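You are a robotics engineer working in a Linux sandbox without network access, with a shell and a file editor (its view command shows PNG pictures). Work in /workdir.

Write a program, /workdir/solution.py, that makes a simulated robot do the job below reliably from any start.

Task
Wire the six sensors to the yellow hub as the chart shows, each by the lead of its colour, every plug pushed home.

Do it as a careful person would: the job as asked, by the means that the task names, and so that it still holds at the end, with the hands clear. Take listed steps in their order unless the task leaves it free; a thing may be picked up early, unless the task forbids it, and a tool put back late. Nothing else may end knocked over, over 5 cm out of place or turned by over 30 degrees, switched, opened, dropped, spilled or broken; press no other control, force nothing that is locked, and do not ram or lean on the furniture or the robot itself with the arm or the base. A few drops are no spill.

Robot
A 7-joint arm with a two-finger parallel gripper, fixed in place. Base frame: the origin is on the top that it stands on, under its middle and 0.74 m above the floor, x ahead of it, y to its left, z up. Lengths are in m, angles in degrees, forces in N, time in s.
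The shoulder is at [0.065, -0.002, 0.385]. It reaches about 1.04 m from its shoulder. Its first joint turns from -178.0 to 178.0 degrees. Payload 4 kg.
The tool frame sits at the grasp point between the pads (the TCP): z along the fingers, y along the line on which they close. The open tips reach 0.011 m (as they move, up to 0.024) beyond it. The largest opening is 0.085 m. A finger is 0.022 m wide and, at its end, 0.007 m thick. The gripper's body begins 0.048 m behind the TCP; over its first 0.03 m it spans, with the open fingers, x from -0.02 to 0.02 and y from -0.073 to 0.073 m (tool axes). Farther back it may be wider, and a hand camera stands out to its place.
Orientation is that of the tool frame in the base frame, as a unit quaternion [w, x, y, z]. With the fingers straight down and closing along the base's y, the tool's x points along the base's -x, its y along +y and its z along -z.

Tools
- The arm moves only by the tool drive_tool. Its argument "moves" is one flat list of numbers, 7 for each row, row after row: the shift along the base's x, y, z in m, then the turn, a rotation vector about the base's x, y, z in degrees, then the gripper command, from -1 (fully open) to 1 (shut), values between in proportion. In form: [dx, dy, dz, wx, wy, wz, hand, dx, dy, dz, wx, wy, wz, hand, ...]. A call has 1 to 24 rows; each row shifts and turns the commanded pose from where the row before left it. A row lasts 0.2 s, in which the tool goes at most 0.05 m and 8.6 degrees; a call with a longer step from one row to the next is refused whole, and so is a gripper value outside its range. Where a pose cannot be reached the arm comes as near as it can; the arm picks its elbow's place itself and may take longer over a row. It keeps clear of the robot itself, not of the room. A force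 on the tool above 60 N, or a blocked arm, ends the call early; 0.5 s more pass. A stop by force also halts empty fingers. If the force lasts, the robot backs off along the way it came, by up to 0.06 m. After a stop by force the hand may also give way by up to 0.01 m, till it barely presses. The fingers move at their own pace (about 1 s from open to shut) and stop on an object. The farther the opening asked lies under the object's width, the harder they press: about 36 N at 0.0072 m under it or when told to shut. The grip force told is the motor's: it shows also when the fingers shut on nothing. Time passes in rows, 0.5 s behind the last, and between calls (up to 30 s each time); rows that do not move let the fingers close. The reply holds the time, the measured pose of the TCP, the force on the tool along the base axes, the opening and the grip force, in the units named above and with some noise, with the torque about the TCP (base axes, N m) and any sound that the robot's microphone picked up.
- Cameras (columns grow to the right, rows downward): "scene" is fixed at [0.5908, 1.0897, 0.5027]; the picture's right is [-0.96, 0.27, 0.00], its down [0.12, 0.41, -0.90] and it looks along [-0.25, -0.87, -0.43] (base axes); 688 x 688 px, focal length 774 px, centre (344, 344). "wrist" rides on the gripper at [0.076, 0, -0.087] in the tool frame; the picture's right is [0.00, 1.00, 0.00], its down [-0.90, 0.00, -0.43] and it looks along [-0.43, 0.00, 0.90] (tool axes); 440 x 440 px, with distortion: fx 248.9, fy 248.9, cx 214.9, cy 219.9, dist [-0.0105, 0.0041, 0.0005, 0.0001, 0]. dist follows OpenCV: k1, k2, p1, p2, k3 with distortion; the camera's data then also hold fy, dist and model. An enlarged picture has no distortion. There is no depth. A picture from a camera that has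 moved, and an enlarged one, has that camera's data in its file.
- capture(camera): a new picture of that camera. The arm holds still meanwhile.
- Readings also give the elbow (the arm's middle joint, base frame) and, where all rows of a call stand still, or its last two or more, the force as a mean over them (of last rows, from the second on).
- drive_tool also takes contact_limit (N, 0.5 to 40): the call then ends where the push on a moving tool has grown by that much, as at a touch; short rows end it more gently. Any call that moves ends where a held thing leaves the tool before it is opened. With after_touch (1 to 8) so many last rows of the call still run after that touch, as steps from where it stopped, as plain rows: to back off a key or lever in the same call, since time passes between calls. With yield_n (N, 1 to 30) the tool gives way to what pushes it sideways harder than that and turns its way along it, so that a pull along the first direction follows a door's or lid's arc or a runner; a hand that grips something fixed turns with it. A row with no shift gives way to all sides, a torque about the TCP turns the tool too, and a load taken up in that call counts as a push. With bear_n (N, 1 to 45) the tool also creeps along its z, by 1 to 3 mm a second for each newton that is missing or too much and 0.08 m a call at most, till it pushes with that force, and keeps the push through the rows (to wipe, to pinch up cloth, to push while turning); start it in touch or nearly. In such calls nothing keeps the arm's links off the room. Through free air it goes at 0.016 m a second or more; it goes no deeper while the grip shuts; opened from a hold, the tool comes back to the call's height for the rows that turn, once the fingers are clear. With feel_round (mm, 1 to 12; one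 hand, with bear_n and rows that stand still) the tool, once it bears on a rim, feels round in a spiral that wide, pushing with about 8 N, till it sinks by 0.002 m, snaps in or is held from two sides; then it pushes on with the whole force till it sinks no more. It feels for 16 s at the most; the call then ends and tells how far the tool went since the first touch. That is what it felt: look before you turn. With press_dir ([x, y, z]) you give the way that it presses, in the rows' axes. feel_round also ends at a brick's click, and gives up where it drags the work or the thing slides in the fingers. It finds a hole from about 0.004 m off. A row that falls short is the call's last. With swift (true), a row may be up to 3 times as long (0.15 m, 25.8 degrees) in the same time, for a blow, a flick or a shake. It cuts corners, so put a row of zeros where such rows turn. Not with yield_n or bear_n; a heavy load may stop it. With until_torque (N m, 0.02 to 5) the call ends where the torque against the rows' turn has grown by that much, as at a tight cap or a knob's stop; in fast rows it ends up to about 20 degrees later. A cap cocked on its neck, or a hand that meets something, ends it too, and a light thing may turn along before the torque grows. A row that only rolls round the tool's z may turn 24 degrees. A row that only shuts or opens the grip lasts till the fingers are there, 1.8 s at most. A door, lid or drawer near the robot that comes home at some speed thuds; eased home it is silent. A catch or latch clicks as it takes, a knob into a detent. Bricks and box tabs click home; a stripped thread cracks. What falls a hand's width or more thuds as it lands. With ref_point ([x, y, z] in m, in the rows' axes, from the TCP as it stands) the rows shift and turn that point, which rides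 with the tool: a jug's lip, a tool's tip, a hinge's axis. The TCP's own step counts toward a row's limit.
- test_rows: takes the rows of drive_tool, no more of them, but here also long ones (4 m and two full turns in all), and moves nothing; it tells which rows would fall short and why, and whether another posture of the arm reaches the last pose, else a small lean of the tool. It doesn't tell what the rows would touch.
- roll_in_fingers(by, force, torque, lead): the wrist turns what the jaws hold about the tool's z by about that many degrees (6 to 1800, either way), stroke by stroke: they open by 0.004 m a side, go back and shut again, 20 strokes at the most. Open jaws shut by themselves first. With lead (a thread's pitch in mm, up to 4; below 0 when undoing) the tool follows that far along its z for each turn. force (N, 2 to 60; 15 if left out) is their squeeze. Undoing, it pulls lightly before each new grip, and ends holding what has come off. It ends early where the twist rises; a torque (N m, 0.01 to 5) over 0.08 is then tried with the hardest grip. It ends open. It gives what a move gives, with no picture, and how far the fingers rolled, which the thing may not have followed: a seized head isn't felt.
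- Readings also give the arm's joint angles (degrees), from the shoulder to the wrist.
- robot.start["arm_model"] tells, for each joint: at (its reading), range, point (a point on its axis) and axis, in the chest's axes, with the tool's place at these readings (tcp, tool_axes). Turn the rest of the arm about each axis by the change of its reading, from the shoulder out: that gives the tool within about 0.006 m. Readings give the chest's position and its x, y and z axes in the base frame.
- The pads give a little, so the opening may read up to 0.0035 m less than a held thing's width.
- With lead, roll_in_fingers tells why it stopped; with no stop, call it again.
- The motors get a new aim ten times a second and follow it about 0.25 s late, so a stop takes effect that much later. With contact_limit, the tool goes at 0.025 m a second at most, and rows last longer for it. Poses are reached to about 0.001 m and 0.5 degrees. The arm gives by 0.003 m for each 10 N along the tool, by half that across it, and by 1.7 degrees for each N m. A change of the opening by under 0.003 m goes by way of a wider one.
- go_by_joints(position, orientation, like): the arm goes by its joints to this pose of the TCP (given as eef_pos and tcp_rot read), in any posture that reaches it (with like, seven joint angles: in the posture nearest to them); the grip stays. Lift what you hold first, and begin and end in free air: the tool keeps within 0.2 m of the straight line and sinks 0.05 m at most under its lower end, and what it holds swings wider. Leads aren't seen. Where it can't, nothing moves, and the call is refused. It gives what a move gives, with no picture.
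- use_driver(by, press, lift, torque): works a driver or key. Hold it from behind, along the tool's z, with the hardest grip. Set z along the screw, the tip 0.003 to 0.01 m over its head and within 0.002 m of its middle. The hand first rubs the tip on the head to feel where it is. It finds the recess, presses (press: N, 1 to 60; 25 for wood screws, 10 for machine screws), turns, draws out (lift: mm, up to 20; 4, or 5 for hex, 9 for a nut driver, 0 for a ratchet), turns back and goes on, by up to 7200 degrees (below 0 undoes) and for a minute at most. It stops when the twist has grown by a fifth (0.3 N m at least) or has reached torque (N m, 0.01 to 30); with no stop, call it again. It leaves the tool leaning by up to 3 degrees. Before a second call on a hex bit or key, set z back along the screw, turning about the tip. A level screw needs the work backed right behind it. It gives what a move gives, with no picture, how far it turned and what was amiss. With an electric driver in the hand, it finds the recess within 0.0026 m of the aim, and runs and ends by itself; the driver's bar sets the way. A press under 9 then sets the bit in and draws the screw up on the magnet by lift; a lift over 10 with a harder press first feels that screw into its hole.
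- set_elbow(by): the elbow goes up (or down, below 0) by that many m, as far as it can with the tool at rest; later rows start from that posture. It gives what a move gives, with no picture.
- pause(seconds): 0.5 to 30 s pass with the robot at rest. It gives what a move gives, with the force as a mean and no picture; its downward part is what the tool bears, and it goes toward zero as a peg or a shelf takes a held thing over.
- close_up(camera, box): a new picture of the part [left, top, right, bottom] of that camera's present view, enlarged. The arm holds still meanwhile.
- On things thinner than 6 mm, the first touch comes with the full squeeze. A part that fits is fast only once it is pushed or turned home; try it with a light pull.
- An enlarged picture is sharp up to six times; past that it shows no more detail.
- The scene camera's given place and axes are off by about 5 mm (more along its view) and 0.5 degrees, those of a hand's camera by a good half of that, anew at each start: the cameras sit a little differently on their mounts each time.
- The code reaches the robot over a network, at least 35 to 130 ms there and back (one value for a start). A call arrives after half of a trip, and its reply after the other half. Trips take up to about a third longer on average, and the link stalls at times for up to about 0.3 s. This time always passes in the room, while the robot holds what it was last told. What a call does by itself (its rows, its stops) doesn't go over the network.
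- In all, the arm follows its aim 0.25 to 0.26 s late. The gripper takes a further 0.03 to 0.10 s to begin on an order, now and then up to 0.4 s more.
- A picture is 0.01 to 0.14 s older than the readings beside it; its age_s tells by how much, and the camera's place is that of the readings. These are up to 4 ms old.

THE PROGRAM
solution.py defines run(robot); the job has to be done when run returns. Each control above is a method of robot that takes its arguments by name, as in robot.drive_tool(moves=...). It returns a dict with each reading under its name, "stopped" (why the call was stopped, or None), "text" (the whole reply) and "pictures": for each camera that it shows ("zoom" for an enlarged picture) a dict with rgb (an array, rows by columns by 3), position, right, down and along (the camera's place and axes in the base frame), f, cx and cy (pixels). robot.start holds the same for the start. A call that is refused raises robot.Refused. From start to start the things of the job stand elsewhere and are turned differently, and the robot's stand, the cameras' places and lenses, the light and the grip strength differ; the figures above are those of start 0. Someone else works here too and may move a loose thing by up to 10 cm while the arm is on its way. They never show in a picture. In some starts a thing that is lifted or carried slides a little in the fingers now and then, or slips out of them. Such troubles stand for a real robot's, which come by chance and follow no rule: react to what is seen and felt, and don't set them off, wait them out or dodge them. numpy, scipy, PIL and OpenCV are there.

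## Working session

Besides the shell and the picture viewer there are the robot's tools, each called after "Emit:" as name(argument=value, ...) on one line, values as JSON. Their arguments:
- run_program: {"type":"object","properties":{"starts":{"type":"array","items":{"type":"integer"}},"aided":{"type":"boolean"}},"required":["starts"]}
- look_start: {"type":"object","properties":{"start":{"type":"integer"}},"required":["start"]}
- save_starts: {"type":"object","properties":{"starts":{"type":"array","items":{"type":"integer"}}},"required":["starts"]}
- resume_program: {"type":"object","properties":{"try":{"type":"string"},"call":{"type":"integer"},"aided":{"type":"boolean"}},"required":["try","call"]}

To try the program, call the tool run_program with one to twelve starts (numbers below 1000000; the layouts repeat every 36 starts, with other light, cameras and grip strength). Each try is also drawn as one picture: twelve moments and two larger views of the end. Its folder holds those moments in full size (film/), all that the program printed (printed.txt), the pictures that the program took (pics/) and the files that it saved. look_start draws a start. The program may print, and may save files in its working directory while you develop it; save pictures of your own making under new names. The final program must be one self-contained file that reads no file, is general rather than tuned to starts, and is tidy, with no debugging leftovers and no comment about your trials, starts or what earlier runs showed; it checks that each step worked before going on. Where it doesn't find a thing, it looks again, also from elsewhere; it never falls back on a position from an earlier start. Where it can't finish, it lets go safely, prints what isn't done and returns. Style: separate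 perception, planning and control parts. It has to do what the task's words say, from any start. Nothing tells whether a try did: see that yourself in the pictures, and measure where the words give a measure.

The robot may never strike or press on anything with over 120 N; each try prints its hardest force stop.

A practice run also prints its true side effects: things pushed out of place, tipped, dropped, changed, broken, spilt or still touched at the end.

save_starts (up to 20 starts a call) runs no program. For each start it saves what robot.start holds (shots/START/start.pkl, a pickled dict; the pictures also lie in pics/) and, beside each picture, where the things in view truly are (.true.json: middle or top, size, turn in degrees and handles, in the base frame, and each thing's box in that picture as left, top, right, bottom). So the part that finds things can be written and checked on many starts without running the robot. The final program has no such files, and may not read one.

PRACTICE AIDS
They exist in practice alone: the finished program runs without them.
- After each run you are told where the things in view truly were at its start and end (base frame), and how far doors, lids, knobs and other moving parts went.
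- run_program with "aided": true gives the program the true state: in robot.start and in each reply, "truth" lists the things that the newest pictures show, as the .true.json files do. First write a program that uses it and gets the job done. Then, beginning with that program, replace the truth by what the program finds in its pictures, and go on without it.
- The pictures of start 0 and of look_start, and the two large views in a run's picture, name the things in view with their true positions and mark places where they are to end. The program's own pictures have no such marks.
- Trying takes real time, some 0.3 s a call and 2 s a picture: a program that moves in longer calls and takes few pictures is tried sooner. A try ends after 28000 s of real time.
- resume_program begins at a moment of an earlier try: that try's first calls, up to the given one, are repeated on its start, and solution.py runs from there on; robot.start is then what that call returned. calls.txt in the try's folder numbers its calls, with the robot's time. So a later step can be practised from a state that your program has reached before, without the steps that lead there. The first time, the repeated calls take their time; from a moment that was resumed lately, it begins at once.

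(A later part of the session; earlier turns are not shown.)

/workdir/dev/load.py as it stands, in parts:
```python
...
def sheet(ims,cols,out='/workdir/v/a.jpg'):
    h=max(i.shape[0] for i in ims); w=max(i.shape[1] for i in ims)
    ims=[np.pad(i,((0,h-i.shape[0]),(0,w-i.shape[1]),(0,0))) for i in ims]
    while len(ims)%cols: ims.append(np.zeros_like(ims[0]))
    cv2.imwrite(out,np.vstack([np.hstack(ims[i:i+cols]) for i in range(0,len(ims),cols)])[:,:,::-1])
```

```bash
cd /workdir && ls && cat build.sh && for f in src/*.py; do echo "=== $f"; cat $f; done
```

```text
build.sh
dev
pics
runs
shots
solution.py
src
start0
v
#!/bin/bash
# build.sh [tail.py]
cd /workdir; cat src/*.py $1 > solution.py; python3 -c "import ast;ast.parse(open('solution.py').read())"
=== src/a_head.py
"""Wires six sensors to the yellow hub as the chart behind it shows.

Perception finds the rail that carries hub and sensors, reads the chart and
locates the plugs.  Planning picks the next plug that can be gripped, or a lead
to pull clear first.  Control grips, carries and pushes each plug home.
"""
from dataclasses import dataclass, replace

import cv2
import numpy as np
from scipy import ndimage, optimize
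from scipy.spatial.transform import Rotation

# ---------------------------------------------------------------------------
# The things and the robot (lengths in m)
# ---------------------------------------------------------------------------
# Rail frame: u runs along the rail from sensor F to sensor A, v out of the
# socket faces, z up from the bench; the origin lies under the hub face's middle.
SOCKET_U = {"A": 0.275, "B": 0.220, "C": 0.165, "D": -0.165, "E": -0.220, "F": -0.275,
            "1": 0.095, "2": 0.057, "3": 0.019, "4": -0.019, "5": -0.057, "6": -0.095}
SENSORS, PORTS = "ABCDEF", "123456"
SOCKET_Z = 0.045
HOLE_RADIUS, RING_RADIUS = 0.0050, 0.0089
HUB_BOX = ((-0.116, 0.116), (-0.048, 0.0), (0.014, 0.082))
SENSOR_BACK_V, SENSOR_TOP = -0.048, 0.080

# A plug's parts, as distances back from its tip.
TIP_END, NUT_END, BOOT_END, PLUG_LENGTH = 0.010, 0.023, 0.041, 0.053
PLUG_RADIUS, TIP_RADIUS, CABLE_RADIUS = 0.0075, 0.0045, 0.0025
CABLE_LENGTH = 0.36

# Shares of red, green and blue in each lead's colour and in the bench's wood.
LEAD_CHROMA = {"yellow": (0.513, 0.410, 0.077), "green": (0.200, 0.550, 0.250),
               "purple": (0.340, 0.190, 0.470), "orange": (0.602, 0.283, 0.115),
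               "blue": (0.160, 0.290, 0.550), "red": (0.700, 0.150, 0.150)}
COLOURS = tuple(LEAD_CHROMA)
WOOD_CHROMA = np.array([0.422, 0.339, 0.239])

CAMERA_AT = np.array([0.0763, 0.0, -0.0871])
CAMERA_AXES = np.array([[0.0, -0.90259, -0.43051], [1.0, 0.0, 0.0], [0.0, -0.43051, 0.90259]])
CAMERA_TILT = 25.5
SHOULDER = np.array([0.06, 0.0, 0.385])
WRIST_TO_TCP = 0.310
WRIST_RANGE = (0.275, 0.720)
UP = np.array([0.0, 0.0, 1.0])


class Trouble(Exception):
    """A step has failed in a way that the job cannot recover from."""


def unit(vector):
    return np.asarray(vector, float) / np.linalg.norm(vector)


def heading(degrees):
    return np.array([np.cos(np.radians(degrees)), np.sin(np.radians(degrees)), 0.0])


def bearing(vector):
    return float(np.degrees(np.arctan2(vector[1], vector[0])))


def wrapped(degrees):
    return (degrees + 180.0) % 360.0 - 180.0


def turn(rotation_vector):
    """The rotation matrix of a rotation vector in degrees."""
    return Rotation.from_rotvec(rotation_vector, degrees=True).as_matrix()


@dataclass
class Pose:
    """A pose of the tool.  With all angles at 0 the fingers point down and the camera is on the +x side.

    yaw turns the camera's side, roll leans the tool about the level line towards
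    that side, and pitch then leans its top towards the camera's side.
    """
    position: np.ndarray
    yaw: float
    pitch: float = 0.0
    roll: float = 0.0

    @classmethod
    def of(cls, position, axes):
        yaw, roll, pitch = Rotation.from_matrix(axes * [1, -1, -1]).as_euler("ZXY", degrees=True)
        return cls(np.array(position, float), yaw, pitch, roll)

    @property
    def axes(self):
        return Rotation.from_euler("ZXY", [self.yaw, self.roll, self.pitch], degrees=True).as_matrix() * [1, -1, -1]

    def moved(self, shift):
        return replace(self, position=self.position + shift)

    def at_height(self, z):
        return self.moved(UP * (z - self.position[2]))


@dataclass
class Rail:
    """The pose of the rail on the bench."""
    x: float
    y: float
    yaw: float

    @property
    def axes(self):
        return turn([0, 0, self.yaw])

    @property
    def outward(self):
        return heading(self.yaw + 90)

    def to_base(self, points):
        return np.asarray(points, float) @ self.axes.T + [self.x, self.y, 0.0]

    def to_rail(self, points):
        return (np.asarray(points, float) - [self.x, self.y, 0.0]) @ self.axes

    def socket(self, name):
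        return self.to_base([SOCKET_U[name], 0.0, SOCKET_Z])


=== src/b_view.py
# ---------------------------------------------------------------------------
# Perception: pictures and colours
# ---------------------------------------------------------------------------
class View:
    """A picture with its camera.  `error` corrects the mount: a shift and a turn in camera axes."""

    def __init__(self, picture, error=np.zeros(6)):
        self.picture = picture
        self.rgb = np.asarray(picture["rgb"])
        self.f, self.cx, self.cy = picture["f"], picture["cx"], picture["cy"]
        self.dist = np.asarray(picture.get("dist", np.zeros(5)), float)
        told = np.column_stack([picture["right"], picture["down"], picture["along"]])
        told = Rotation.from_matrix(told).as_matrix()
        self.position = np.asarray(picture["position"], float) + told @ error[:3]
        self.axes = told @ turn(error[3:])
        self.tool_axes = told @ CAMERA_AXES.T
        self.tool_position = picture["position"] - self.tool_axes @ CAMERA_AT

    def project(self, points):
        local = (np.asarray(points, float) - self.position) @ self.axes
        depth = np.maximum(local[..., 2], 1e-3)
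        x, y = np.clip(local[..., 0] / depth, -3, 3), np.clip(local[..., 1] / depth, -3, 3)
        k1, k2, p1, p2, k3 = self.dist
        r2 = x * x + y * y
        gain = 1 + r2 * (k1 + r2 * (k2 + r2 * k3))
        x, y = (x * gain + 2 * p1 * x * y + p2 * (r2 + 2 * x * x),
                y * gain + p1 * (r2 + 2 * y * y) + 2 * p2 * x * y)
        return np.stack([self.cx + self.f * x, self.cy + self.f * y], -1)

    def on_level(self, pixel, z):
        """Where the pixel's ray meets the level z, or None."""
        ray = self.axes @ [(pixel[0] - self.cx) / self.f, (pixel[1] - self.cy) / self.f, 1.0]
        if ray[2] > -0.02:
            return None
        return self.position + ray * (z - self.position[2]) / ray[2]

    def shows(self, points, margin=2):
        pixels = self.project(points)
        return np.all((pixels >= margin) & (pixels <= len(self.rgb) - 1 - margin), axis=-1)

    def sample(self, image, points):
        """The image's values at these points of the room (0 outside the picture)."""
        pixels = self.project(points).astype(np.float32)
        grid = pixels if pixels.ndim == 3 else pixels.reshape(-1, 1, 2)
        values = cv2.remap(image, grid, None, cv2.INTER_LINEAR, borderValue=0)
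        return values.reshape(pixels.shape[:-1] + image.shape[2:])

    def box_round(self, points, least=74):
        """A square part of the picture that holds the points, for an enlarged picture."""
        pixels, size = self.project(points).reshape(-1, 2), len(self.rgb)
        low, high = pixels.min(0), pixels.max(0)
        side = int(np.clip(np.max(high - low), least, size))
        left, top = np.clip(np.round((low + high - side) / 2), 0, size - side).astype(int)
        return [int(left), int(top), int(left + side), int(top + side)]


def hue_mask(rgb, hues, saturation, value=0.2):
    hsv = cv2.cvtColor(rgb.astype(np.float32) / 255, cv2.COLOR_RGB2HSV)
    return ((hsv[..., 0] >= hues[0]) & (hsv[..., 0] <= hues[1])
            & (hsv[..., 1] >= saturation) & (hsv[..., 2] >= value))


def box_corners(box):
    return np.array([[u, v, z] for u in box[0] for v in box[1] for z in box[2]])


def fill_outline(mask, pixels):
    """Fills the convex outline of the pixels in the mask."""
    outline = cv2.convexHull(np.clip(np.round(pixels * 8), -1e5, 1e5).astype(np.int32))
    return cv2.fillConvexPoly(mask, outline, 1, shift=3)


# ---------------------------------------------------------------------------
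# Perception: the rail and its sockets
# ---------------------------------------------------------------------------
def hub_overlap(view, rail, blob):
    """How well the hub's outline at this rail pose covers the blob (1 at best)."""
    drawn = fill_outline(np.zeros(blob.shape, np.uint8), view.project(rail.to_base(box_corners(HUB_BOX))))
    return cv2.countNonZero(drawn & blob) / max(cv2.countNonZero(drawn | blob), 1)


def rail_from_blob(view, blob, middle, orange):
    """Fits the hub to a yellow blob; the sensors' orange backs tell front from rear."""
    def rail_at(pose):
        front = heading(pose[2] * 300 + 90) * -np.mean(HUB_BOX[1])
        return Rail(pose[0] + front[0], pose[1] + front[1], pose[2] * 300)

    def misfit(pose):
        return -hub_overlap(view, rail_at(pose), blob)

    pose = min(([middle[0], middle[1], yaw / 300] for yaw in range(0, 180, 6)), key=misfit)
    for size in (0.02, 0.006):
        simplex = np.vstack([pose, pose + size * np.eye(3)])
        pose = optimize.minimize(misfit, pose, method="Nelder-Mead",
                                 options=dict(initial_simplex=simplex, xatol=5e-4, fatol=1e-3)).x
    backs = [[SOCKET_U[name] + du, SENSOR_BACK_V + dv, SENSOR_TOP] for name in SENSORS
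             for du in (-0.01, 0, 0.01) for dv in (-0.012, -0.006, 0, 0.006)]
    rails = [rail_at(pose), rail_at(pose + [0, 0, 180 / 300])]
    votes = [view.sample(orange, rail.to_base(backs)).mean() for rail in rails]
    return rails[int(np.argmax(votes))], -misfit(pose), abs(votes[0] - votes[1])


def find_rail(view):
    """The rail's rough pose from the yellow hub in any picture, or None."""
    yellow = hue_mask(view.rgb, (39, 62), 0.60).astype(np.uint8)
    yellow = cv2.morphologyEx(yellow, cv2.MORPH_CLOSE, np.ones((3, 3)))
    yellow = cv2.morphologyEx(ndimage.binary_fill_holes(yellow).astype(np.uint8), cv2.MORPH_OPEN, np.ones((7, 7)))
    orange = hue_mask(view.rgb, (8, 27), 0.62, 0.3).astype(np.float32)
    count, labels, stats, centres = cv2.connectedComponentsWithStats(yellow)
    best, best_overlap = None, 0.7
    for index in range(1, count):
        middle = view.on_level(centres[index], np.mean(HUB_BOX[2]))
        if middle is None or not 0.2 < np.hypot(*middle[:2]) < 0.85:
            continue
        depth = (middle - view.position) @ view.axes[:, 2]
        if not 0.005 < stats[index, cv2.CC_STAT_AREA] * (depth / view.f) ** 2 < 0.04:
            continue
        rail, overlap, certainty = rail_from_blob(view, (labels == index).astype(np.uint8), middle, orange)
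        if overlap > best_overlap and certainty > 0.08:
            best, best_overlap = rail, overlap
    return best


def behind_open_fingers(view, points):
    """Which points the open gripper hides, or nearly hides, from the hand camera."""
    local = (np.asarray(points) - view.position) @ view.axes
    across, down = np.abs(local[..., 0] / local[..., 2]), local[..., 1] / local[..., 2]
    return (down > 0.55) | ((down > 0.08) & (across > 0.24))


def find_ring(view, rail, name, reach):
    """The pixel of the socket's dark hole within `reach` of its expected place, or None."""
    step = 0.00025
    half, rim = int((reach + RING_RADIUS) / step), int(0.0082 / step)
    du, dz = np.meshgrid(*[np.arange(-half, half + 1) * step] * 2)
    face = rail.to_base(np.stack([SOCKET_U[name] + du, 0 * du, SOCKET_Z + dz], -1))
    if not view.shows(face[half, half], margin=15) or behind_open_fingers(view, face[half, half]):
        return None
    patch = view.sample(view.rgb.astype(np.float32), face).mean(-1)
    radius = np.hypot(*np.meshgrid(*[np.arange(-rim, rim + 1) * step] * 2))
    template = np.clip((radius - HOLE_RADIUS) / 0.001, -1, 1).astype(np.float32)
    inside = (radius <= rim * step).astype(np.float32)
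    match = np.nan_to_num(cv2.matchTemplate(patch, template, cv2.TM_CCOEFF_NORMED, mask=inside), posinf=0, neginf=0)
    row, column = np.unravel_index(np.argmax(match), match.shape)
    if match[row, column] < 0.7 or not (0 < row < len(match) - 1 and 0 < column < len(match) - 1):
        return None
    offset = [index + peak_offset(line) + rim - half for index, line in
              ((column, match[row, column - 1:column + 2]), (row, match[row - 1:row + 2, column]))]
    return view.project(rail.to_base([SOCKET_U[name] + offset[0] * step, 0, SOCKET_Z + offset[1] * step]))


def peak_offset(three):
    """Where the parabola through three neighbouring values peaks, from the middle one."""
    bend = three[0] - 2 * three[1] + three[2]
    return 0.5 * (three[0] - three[2]) / bend if bend < 0 else 0.0


def calibrate(pictures, rail):
    """Fits the rail's pose and the hand camera's mount to the sockets seen from several poses.

    Returns the rail, the mount's error and whether the fit is sound.
    """
    error, spread = np.zeros(6), np.array([0.003] * 3 + [0.4] * 3)
    for reach in (0.014, 0.007, 0.003):
        sightings = []
        for picture in pictures:
            view = View(picture, error)
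            rings = {name: find_ring(view, rail, name, reach) for name in SOCKET_U}
            sightings.append({name: pixel for name, pixel in rings.items() if pixel is not None})
        if sum(len(rings) >= 3 for rings in sightings) < 3:
            return rail, error, False

        def misfit(guess):
            trial, parts = Rail(*guess[:3]), [guess[3:] / spread]
            for picture, rings in zip(pictures, sightings):
                if rings:
                    expected = View(picture, guess[3:]).project([trial.socket(name) for name in rings])
                    parts.append((expected - list(rings.values())).ravel() / 0.3)
            return np.concatenate(parts)

        fit = optimize.least_squares(misfit, [rail.x, rail.y, rail.yaw, *error], loss="soft_l1",
                                     x_scale=[0.003, 0.003, 0.4, *spread])
        rail, error = Rail(*fit.x[:3]), fit.x[3:]
    return rail, error, len(fit.fun) >= 40 and np.percentile(np.abs(fit.fun[6:]), 80) < 2.5


=== src/e_plan.py
# ---------------------------------------------------------------------------
# Planning: reach and poses
# ---------------------------------------------------------------------------
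def wrist_distance(pose):
    return float(np.linalg.norm(pose.position - pose.axes[:, 2] * WRIST_TO_TCP - SHOULDER))


def looking_pose(camera, target, yaw, off_axis=0.0):
    """The pose that sees the target `off_axis` degrees below the picture's middle.

    The camera gives way towards or from the shoulder as far as the arm's reach demands.
    """
    camera = np.array(camera, float)
    for _ in range(20):
        x, y, z = unit(target - camera) @ Pose(camera, yaw).axes
        pose = Pose(camera, yaw, np.degrees(np.arcsin(-x)) - CAMERA_TILT - off_axis, np.degrees(np.arctan2(-y, z)))
        pose = pose.moved(-pose.axes @ CAMERA_AT)
        distance = wrist_distance(pose)
        excess = distance - np.clip(distance, WRIST_RANGE[0] + 0.02, WRIST_RANGE[1] - 0.01)
        if abs(excess) < 0.002:
            break
        camera -= 0.4 * excess * heading(bearing(camera - SHOULDER))
    return pose


def survey_pose(rail):
    """High above the bench, with the rail and all leads in view."""
    return looking_pose(rail.to_base([0.0, 0.24, 0.50]), rail.to_base([0.0, 0.14, 0.0]), rail.yaw + 90, -14)


def socket_looks(rail):
    """Poses that see the sockets with the tool turned and leaning in different ways."""
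    looks = [((0.0, 0.15, 0.28), 0.0, 0, 0), ((0.06, 0.15, 0.18), 0.19, 40, -10),
             ((0.0, 0.19, 0.17), 0.0, 0, -14), ((-0.04, 0.15, 0.18), -0.17, -40, -10)]
    return [looking_pose(rail.to_base(camera), rail.to_base([u, 0.0, SOCKET_Z]), rail.yaw + 90 + skew, off_axis)
            for camera, u, skew, off_axis in looks]


def wrist_turn(pose):
    """The last joint's angle at this pose, with the elbow straight up."""
    return wrapped(pose.yaw - bearing(pose.position - SHOULDER) - 15) + 15


def poses_between(start, end, step, angle):
    """Poses up to `end` in steps of at most that size; long ways curve round the shoulder."""
    def coordinates(pose):
        arm = pose.position - SHOULDER
        return np.array([np.hypot(*arm[:2]), bearing(arm), pose.position[2], wrist_turn(pose), pose.pitch, pose.roll])

    def pose_at(values):
        radius, azimuth, z, twist, pitch, roll = values
        return Pose(SHOULDER + radius * heading(azimuth), azimuth + twist, pitch, roll).at_height(z)

    first, last = coordinates(start), coordinates(end)
    shift = end.position - start.position
    arc = np.radians(abs(last[1] - first[1])) * max(first[0], last[0])
    length = np.linalg.norm([last[0] - first[0], arc, shift[2]])
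    swing = abs(last[1] + last[3] - first[1] - first[3]) + np.hypot(*(last - first)[4:])
    count = int(max(1, np.ceil(length / step), np.ceil(swing / angle)))
    shares = np.arange(1, count + 1) / count
    poses = [pose_at(first + share * (last - first)) for share in shares]
    if length < 0.06:
        poses = [replace(pose, position=start.position + share * shift) for pose, share in zip(poses, shares)]
    return poses


=== src/g_arm.py
# ---------------------------------------------------------------------------
# Control: the arm
# ---------------------------------------------------------------------------
FULL_OPENING = 0.085


def grip_command(opening):
    return float(np.clip(1 - 2 * opening / FULL_OPENING, -1, 1))


class Arm:
    """Moves the tool, and keeps the commanded pose (`aim`) beside the measured one (`pose`)."""

    def __init__(self, robot):
        self.robot = robot
        self.camera_error = np.zeros(6)
        self.opening = FULL_OPENING
        self.sounds = ""
        self.note(robot.start)
        self.aim = self.pose

    def note(self, reply):
        w, x, y, z = reply["tcp_rot"]
        self.pose = Pose.of(reply["eef_pos"], Rotation.from_quat([x, y, z, w]).as_matrix())
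        self.force = np.array(reply.get("mean force", reply["force"]), float)
        self.width = reply["width"]
        self.joints = reply["joint angles"]
        self.sounds += " " + str(reply.get("heard", ""))
        self.reply = reply

    def go(self, *poses, step=0.045, angle=8.0, rest=0, **options):
        """Moves through the poses and rests for so many rows; returns False if a stop cut it short."""
        rows, last, command = [], self.aim, grip_command(self.opening)
        for goal in poses:
            for pose in poses_between(last, goal, step, angle):
                spin = Rotation.from_matrix(pose.axes @ last.axes.T).as_rotvec(degrees=True)
                rows.append([*map(float, pose.position - last.position), *map(float, spin), command])
                last = pose
        rows += [[0.0] * 6 + [command]] * rest
        for first in range(0, len(rows), 24):
            reply = self.robot.drive_tool(moves=sum(rows[first:first + 24], []), **options)
            self.note(reply)
            if reply["stopped"]:
                print("stopped:", reply["stopped"])
                self.aim = self.pose
                return False
        self.aim = last
        return True

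    def set_opening(self, opening):
        self.opening = opening
        self.go(self.aim)

    def settle(self, pose, tolerance=0.0006, tries=5):
        """Nudges the tool, free in the air, until it is measured at the pose."""
        for _ in range(tries):
            miss = pose.position - self.pose.position
            if np.linalg.norm(miss) < tolerance:
                break
            self.go(self.aim.moved(0.8 * miss))
        self.aim = replace(self.aim, position=self.pose.position.copy())

    def swing_to(self, pose):
        """Goes by the joints into the posture with the elbow up and the last joint free to turn."""
        x, y, z, w = Rotation.from_matrix(pose.axes).as_quat()
        like = [bearing(pose.position - SHOULDER), 25, 0, 70, 0, 85, wrist_turn(pose)]
        self.note(self.robot.go_by_joints(position=[float(value) for value in pose.position],
                                          orientation=[float(value) for value in (w, x, y, z)],
                                          like=[float(value) for value in like]))
        self.aim = self.pose

    def look(self, box=None):
        """A view from the hand camera, enlarged to the box if one is given."""
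        if box is None:
            return View(self.robot.capture(camera="wrist")["pictures"]["wrist"], self.camera_error)
        return View(self.robot.close_up(camera="wrist", box=box)["pictures"]["zoom"], self.camera_error)
```

```bash
cd /workdir && cat dev/load.py && cat dev/exp1.py && cat dev/mont.py && ls runs runs/007_start0 runs/007_start0/pics
```

```text
import glob,pickle,json,sys,time
for f in sorted(glob.glob('/workdir/src/*.py')): exec(compile(open(f).read(),f,'exec'))
def shot(s): return pickle.load(open(f'/workdir/shots/{s}/start.pkl','rb'))
def truth(s):
    T=json.load(open(f'/workdir/shots/{s}/pics/000_scene.true.json'))['things']+json.load(open(f'/workdir/shots/{s}/pics/000_wrist.true.json'))['things']
    return list({(t['name'],tuple(t['centre'])):t for t in T}.values())
def loadpic(f):
    d=json.load(open(f[:-4]+'.json')); d={k:(np.array(v) if isinstance(v,list) else v) for k,v in d.items()}
    d['rgb']=cv2.imread(f)[:,:,::-1].copy(); return d
def sheet(ims,cols,out='/workdir/v/a.jpg'):
    h=max(i.shape[0] for i in ims); w=max(i.shape[1] for i in ims)
    ims=[np.pad(i,((0,h-i.shape[0]),(0,w-i.shape[1]),(0,0))) for i in ims]
    while len(ims)%cols: ims.append(np.zeros_like(ims[0]))
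    cv2.imwrite(out,np.vstack([np.hstack(ims[i:i+cols]) for i in range(0,len(ims),cols)])[:,:,::-1])
def run(robot):
    import pickle
    arm=Arm(robot)
    rail=find_rail(View(robot.start['pictures']['scene']))
    arm.go(arm.aim.at_height(0.42))
    p=survey_pose(rail)
    arm.swing_to(p); print(arm.joints,arm.pose,p)
    arm.go(p,rest=1)
    v=arm.look()
    r2=find_rail(v); print(rail,r2); rail=r2 or rail
    out={'survey':v.picture}
    out['zooms']=[arm.look(v.box_round(rail.to_base(box_corners(((a,b),(0,0.3),(0,0)))))).picture for a,b in((-0.42,0.02),(-0.02,0.42))]
    pics=[]
    for p in socket_looks(rail):
        ok=arm.go(p,rest=1); print(ok,arm.joints,(arm.pose.position-p.position).round(4))
        pics.append(arm.look().picture)
    out['pics']=pics; out['rail']=(rail.x,rail.y,rail.yaw)
    print(calibrate(pics,rail))
    p=looking_pose(rail.to_base([0,0.17,0.33]),rail.to_base([0,-0.15,0.16]),rail.yaw+90,-14)
    ok=arm.go(p,rest=1); print(ok,arm.joints,p)
    out['chart']=arm.look().picture
    pickle.dump(out,open('data.pkl','wb'))
import sys,glob,cv2,numpy as np
# mont.py out size cols files...
out,size,cols=sys.argv[1],int(sys.argv[2]),int(sys.argv[3]); fs=sys.argv[4:]
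ims=[]
for f in fs:
    im=cv2.imread(f); im=cv2.resize(im,(size,size),interpolation=cv2.INTER_AREA if im.shape[0]>size else cv2.INTER_CUBIC)
    cv2.putText(im,f.split('/')[-1][:-4],(3,14),0,0.5,(0,255,255),1); ims.append(im)
while len(ims)%cols: ims.append(np.zeros_like(ims[0]))
cv2.imwrite(out,np.vstack([np.hstack(ims[i:i+cols]) for i in range(0,len(ims),cols)]))
runs:
003_start3
004_start3
005_start3
006_start3
007_start0
007_start1
007_start12
007_start14
007_start15
007_start17
007_start19
007_start24
007_start29
007_start33
007_start4
007_start7

runs/007_start0:
calls.txt
data.pkl
film
film.png
pics
printed.txt
solution.py

runs/007_start0/pics:
000_scene.json
000_scene.png
000_wrist.json
000_wrist.png
004_wrist.json
004_wrist.png
005_zoom.json
005_zoom.png
006_zoom.json
006_zoom.png
009_wrist.json
009_wrist.png
011_wrist.json
011_wrist.png
014_wrist.json
014_wrist.png
016_wrist.json
016_wrist.png
018_wrist.json
018_wrist.png
```

```bash
cd /workdir && cat > /tmp/a.py <<'E'
exec(open('/workdir/dev/load.py').read())
S=[0,1,4,7,12,14,15,17,19,24,29,33]
D={s:pickle.load(open(f'/workdir/runs/007_start{s}/data.pkl','rb')) for s in S}
sheet([D[s]['survey']['rgb'] for s in S],4)
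sheet([D[s]['chart']['rgb'] for s in S],4,'/workdir/v/b.jpg')
sheet([z['rgb'] for s in S[:6] for z in D[s]['zooms']],4,'/workdir/v/c.jpg')
print(D[0]['zooms'][0]['rgb'].shape, D[0]['zooms'][0]['f'])
E
python3 /tmp/a.py
```

```text
(440, 440, 3) 427.9
```

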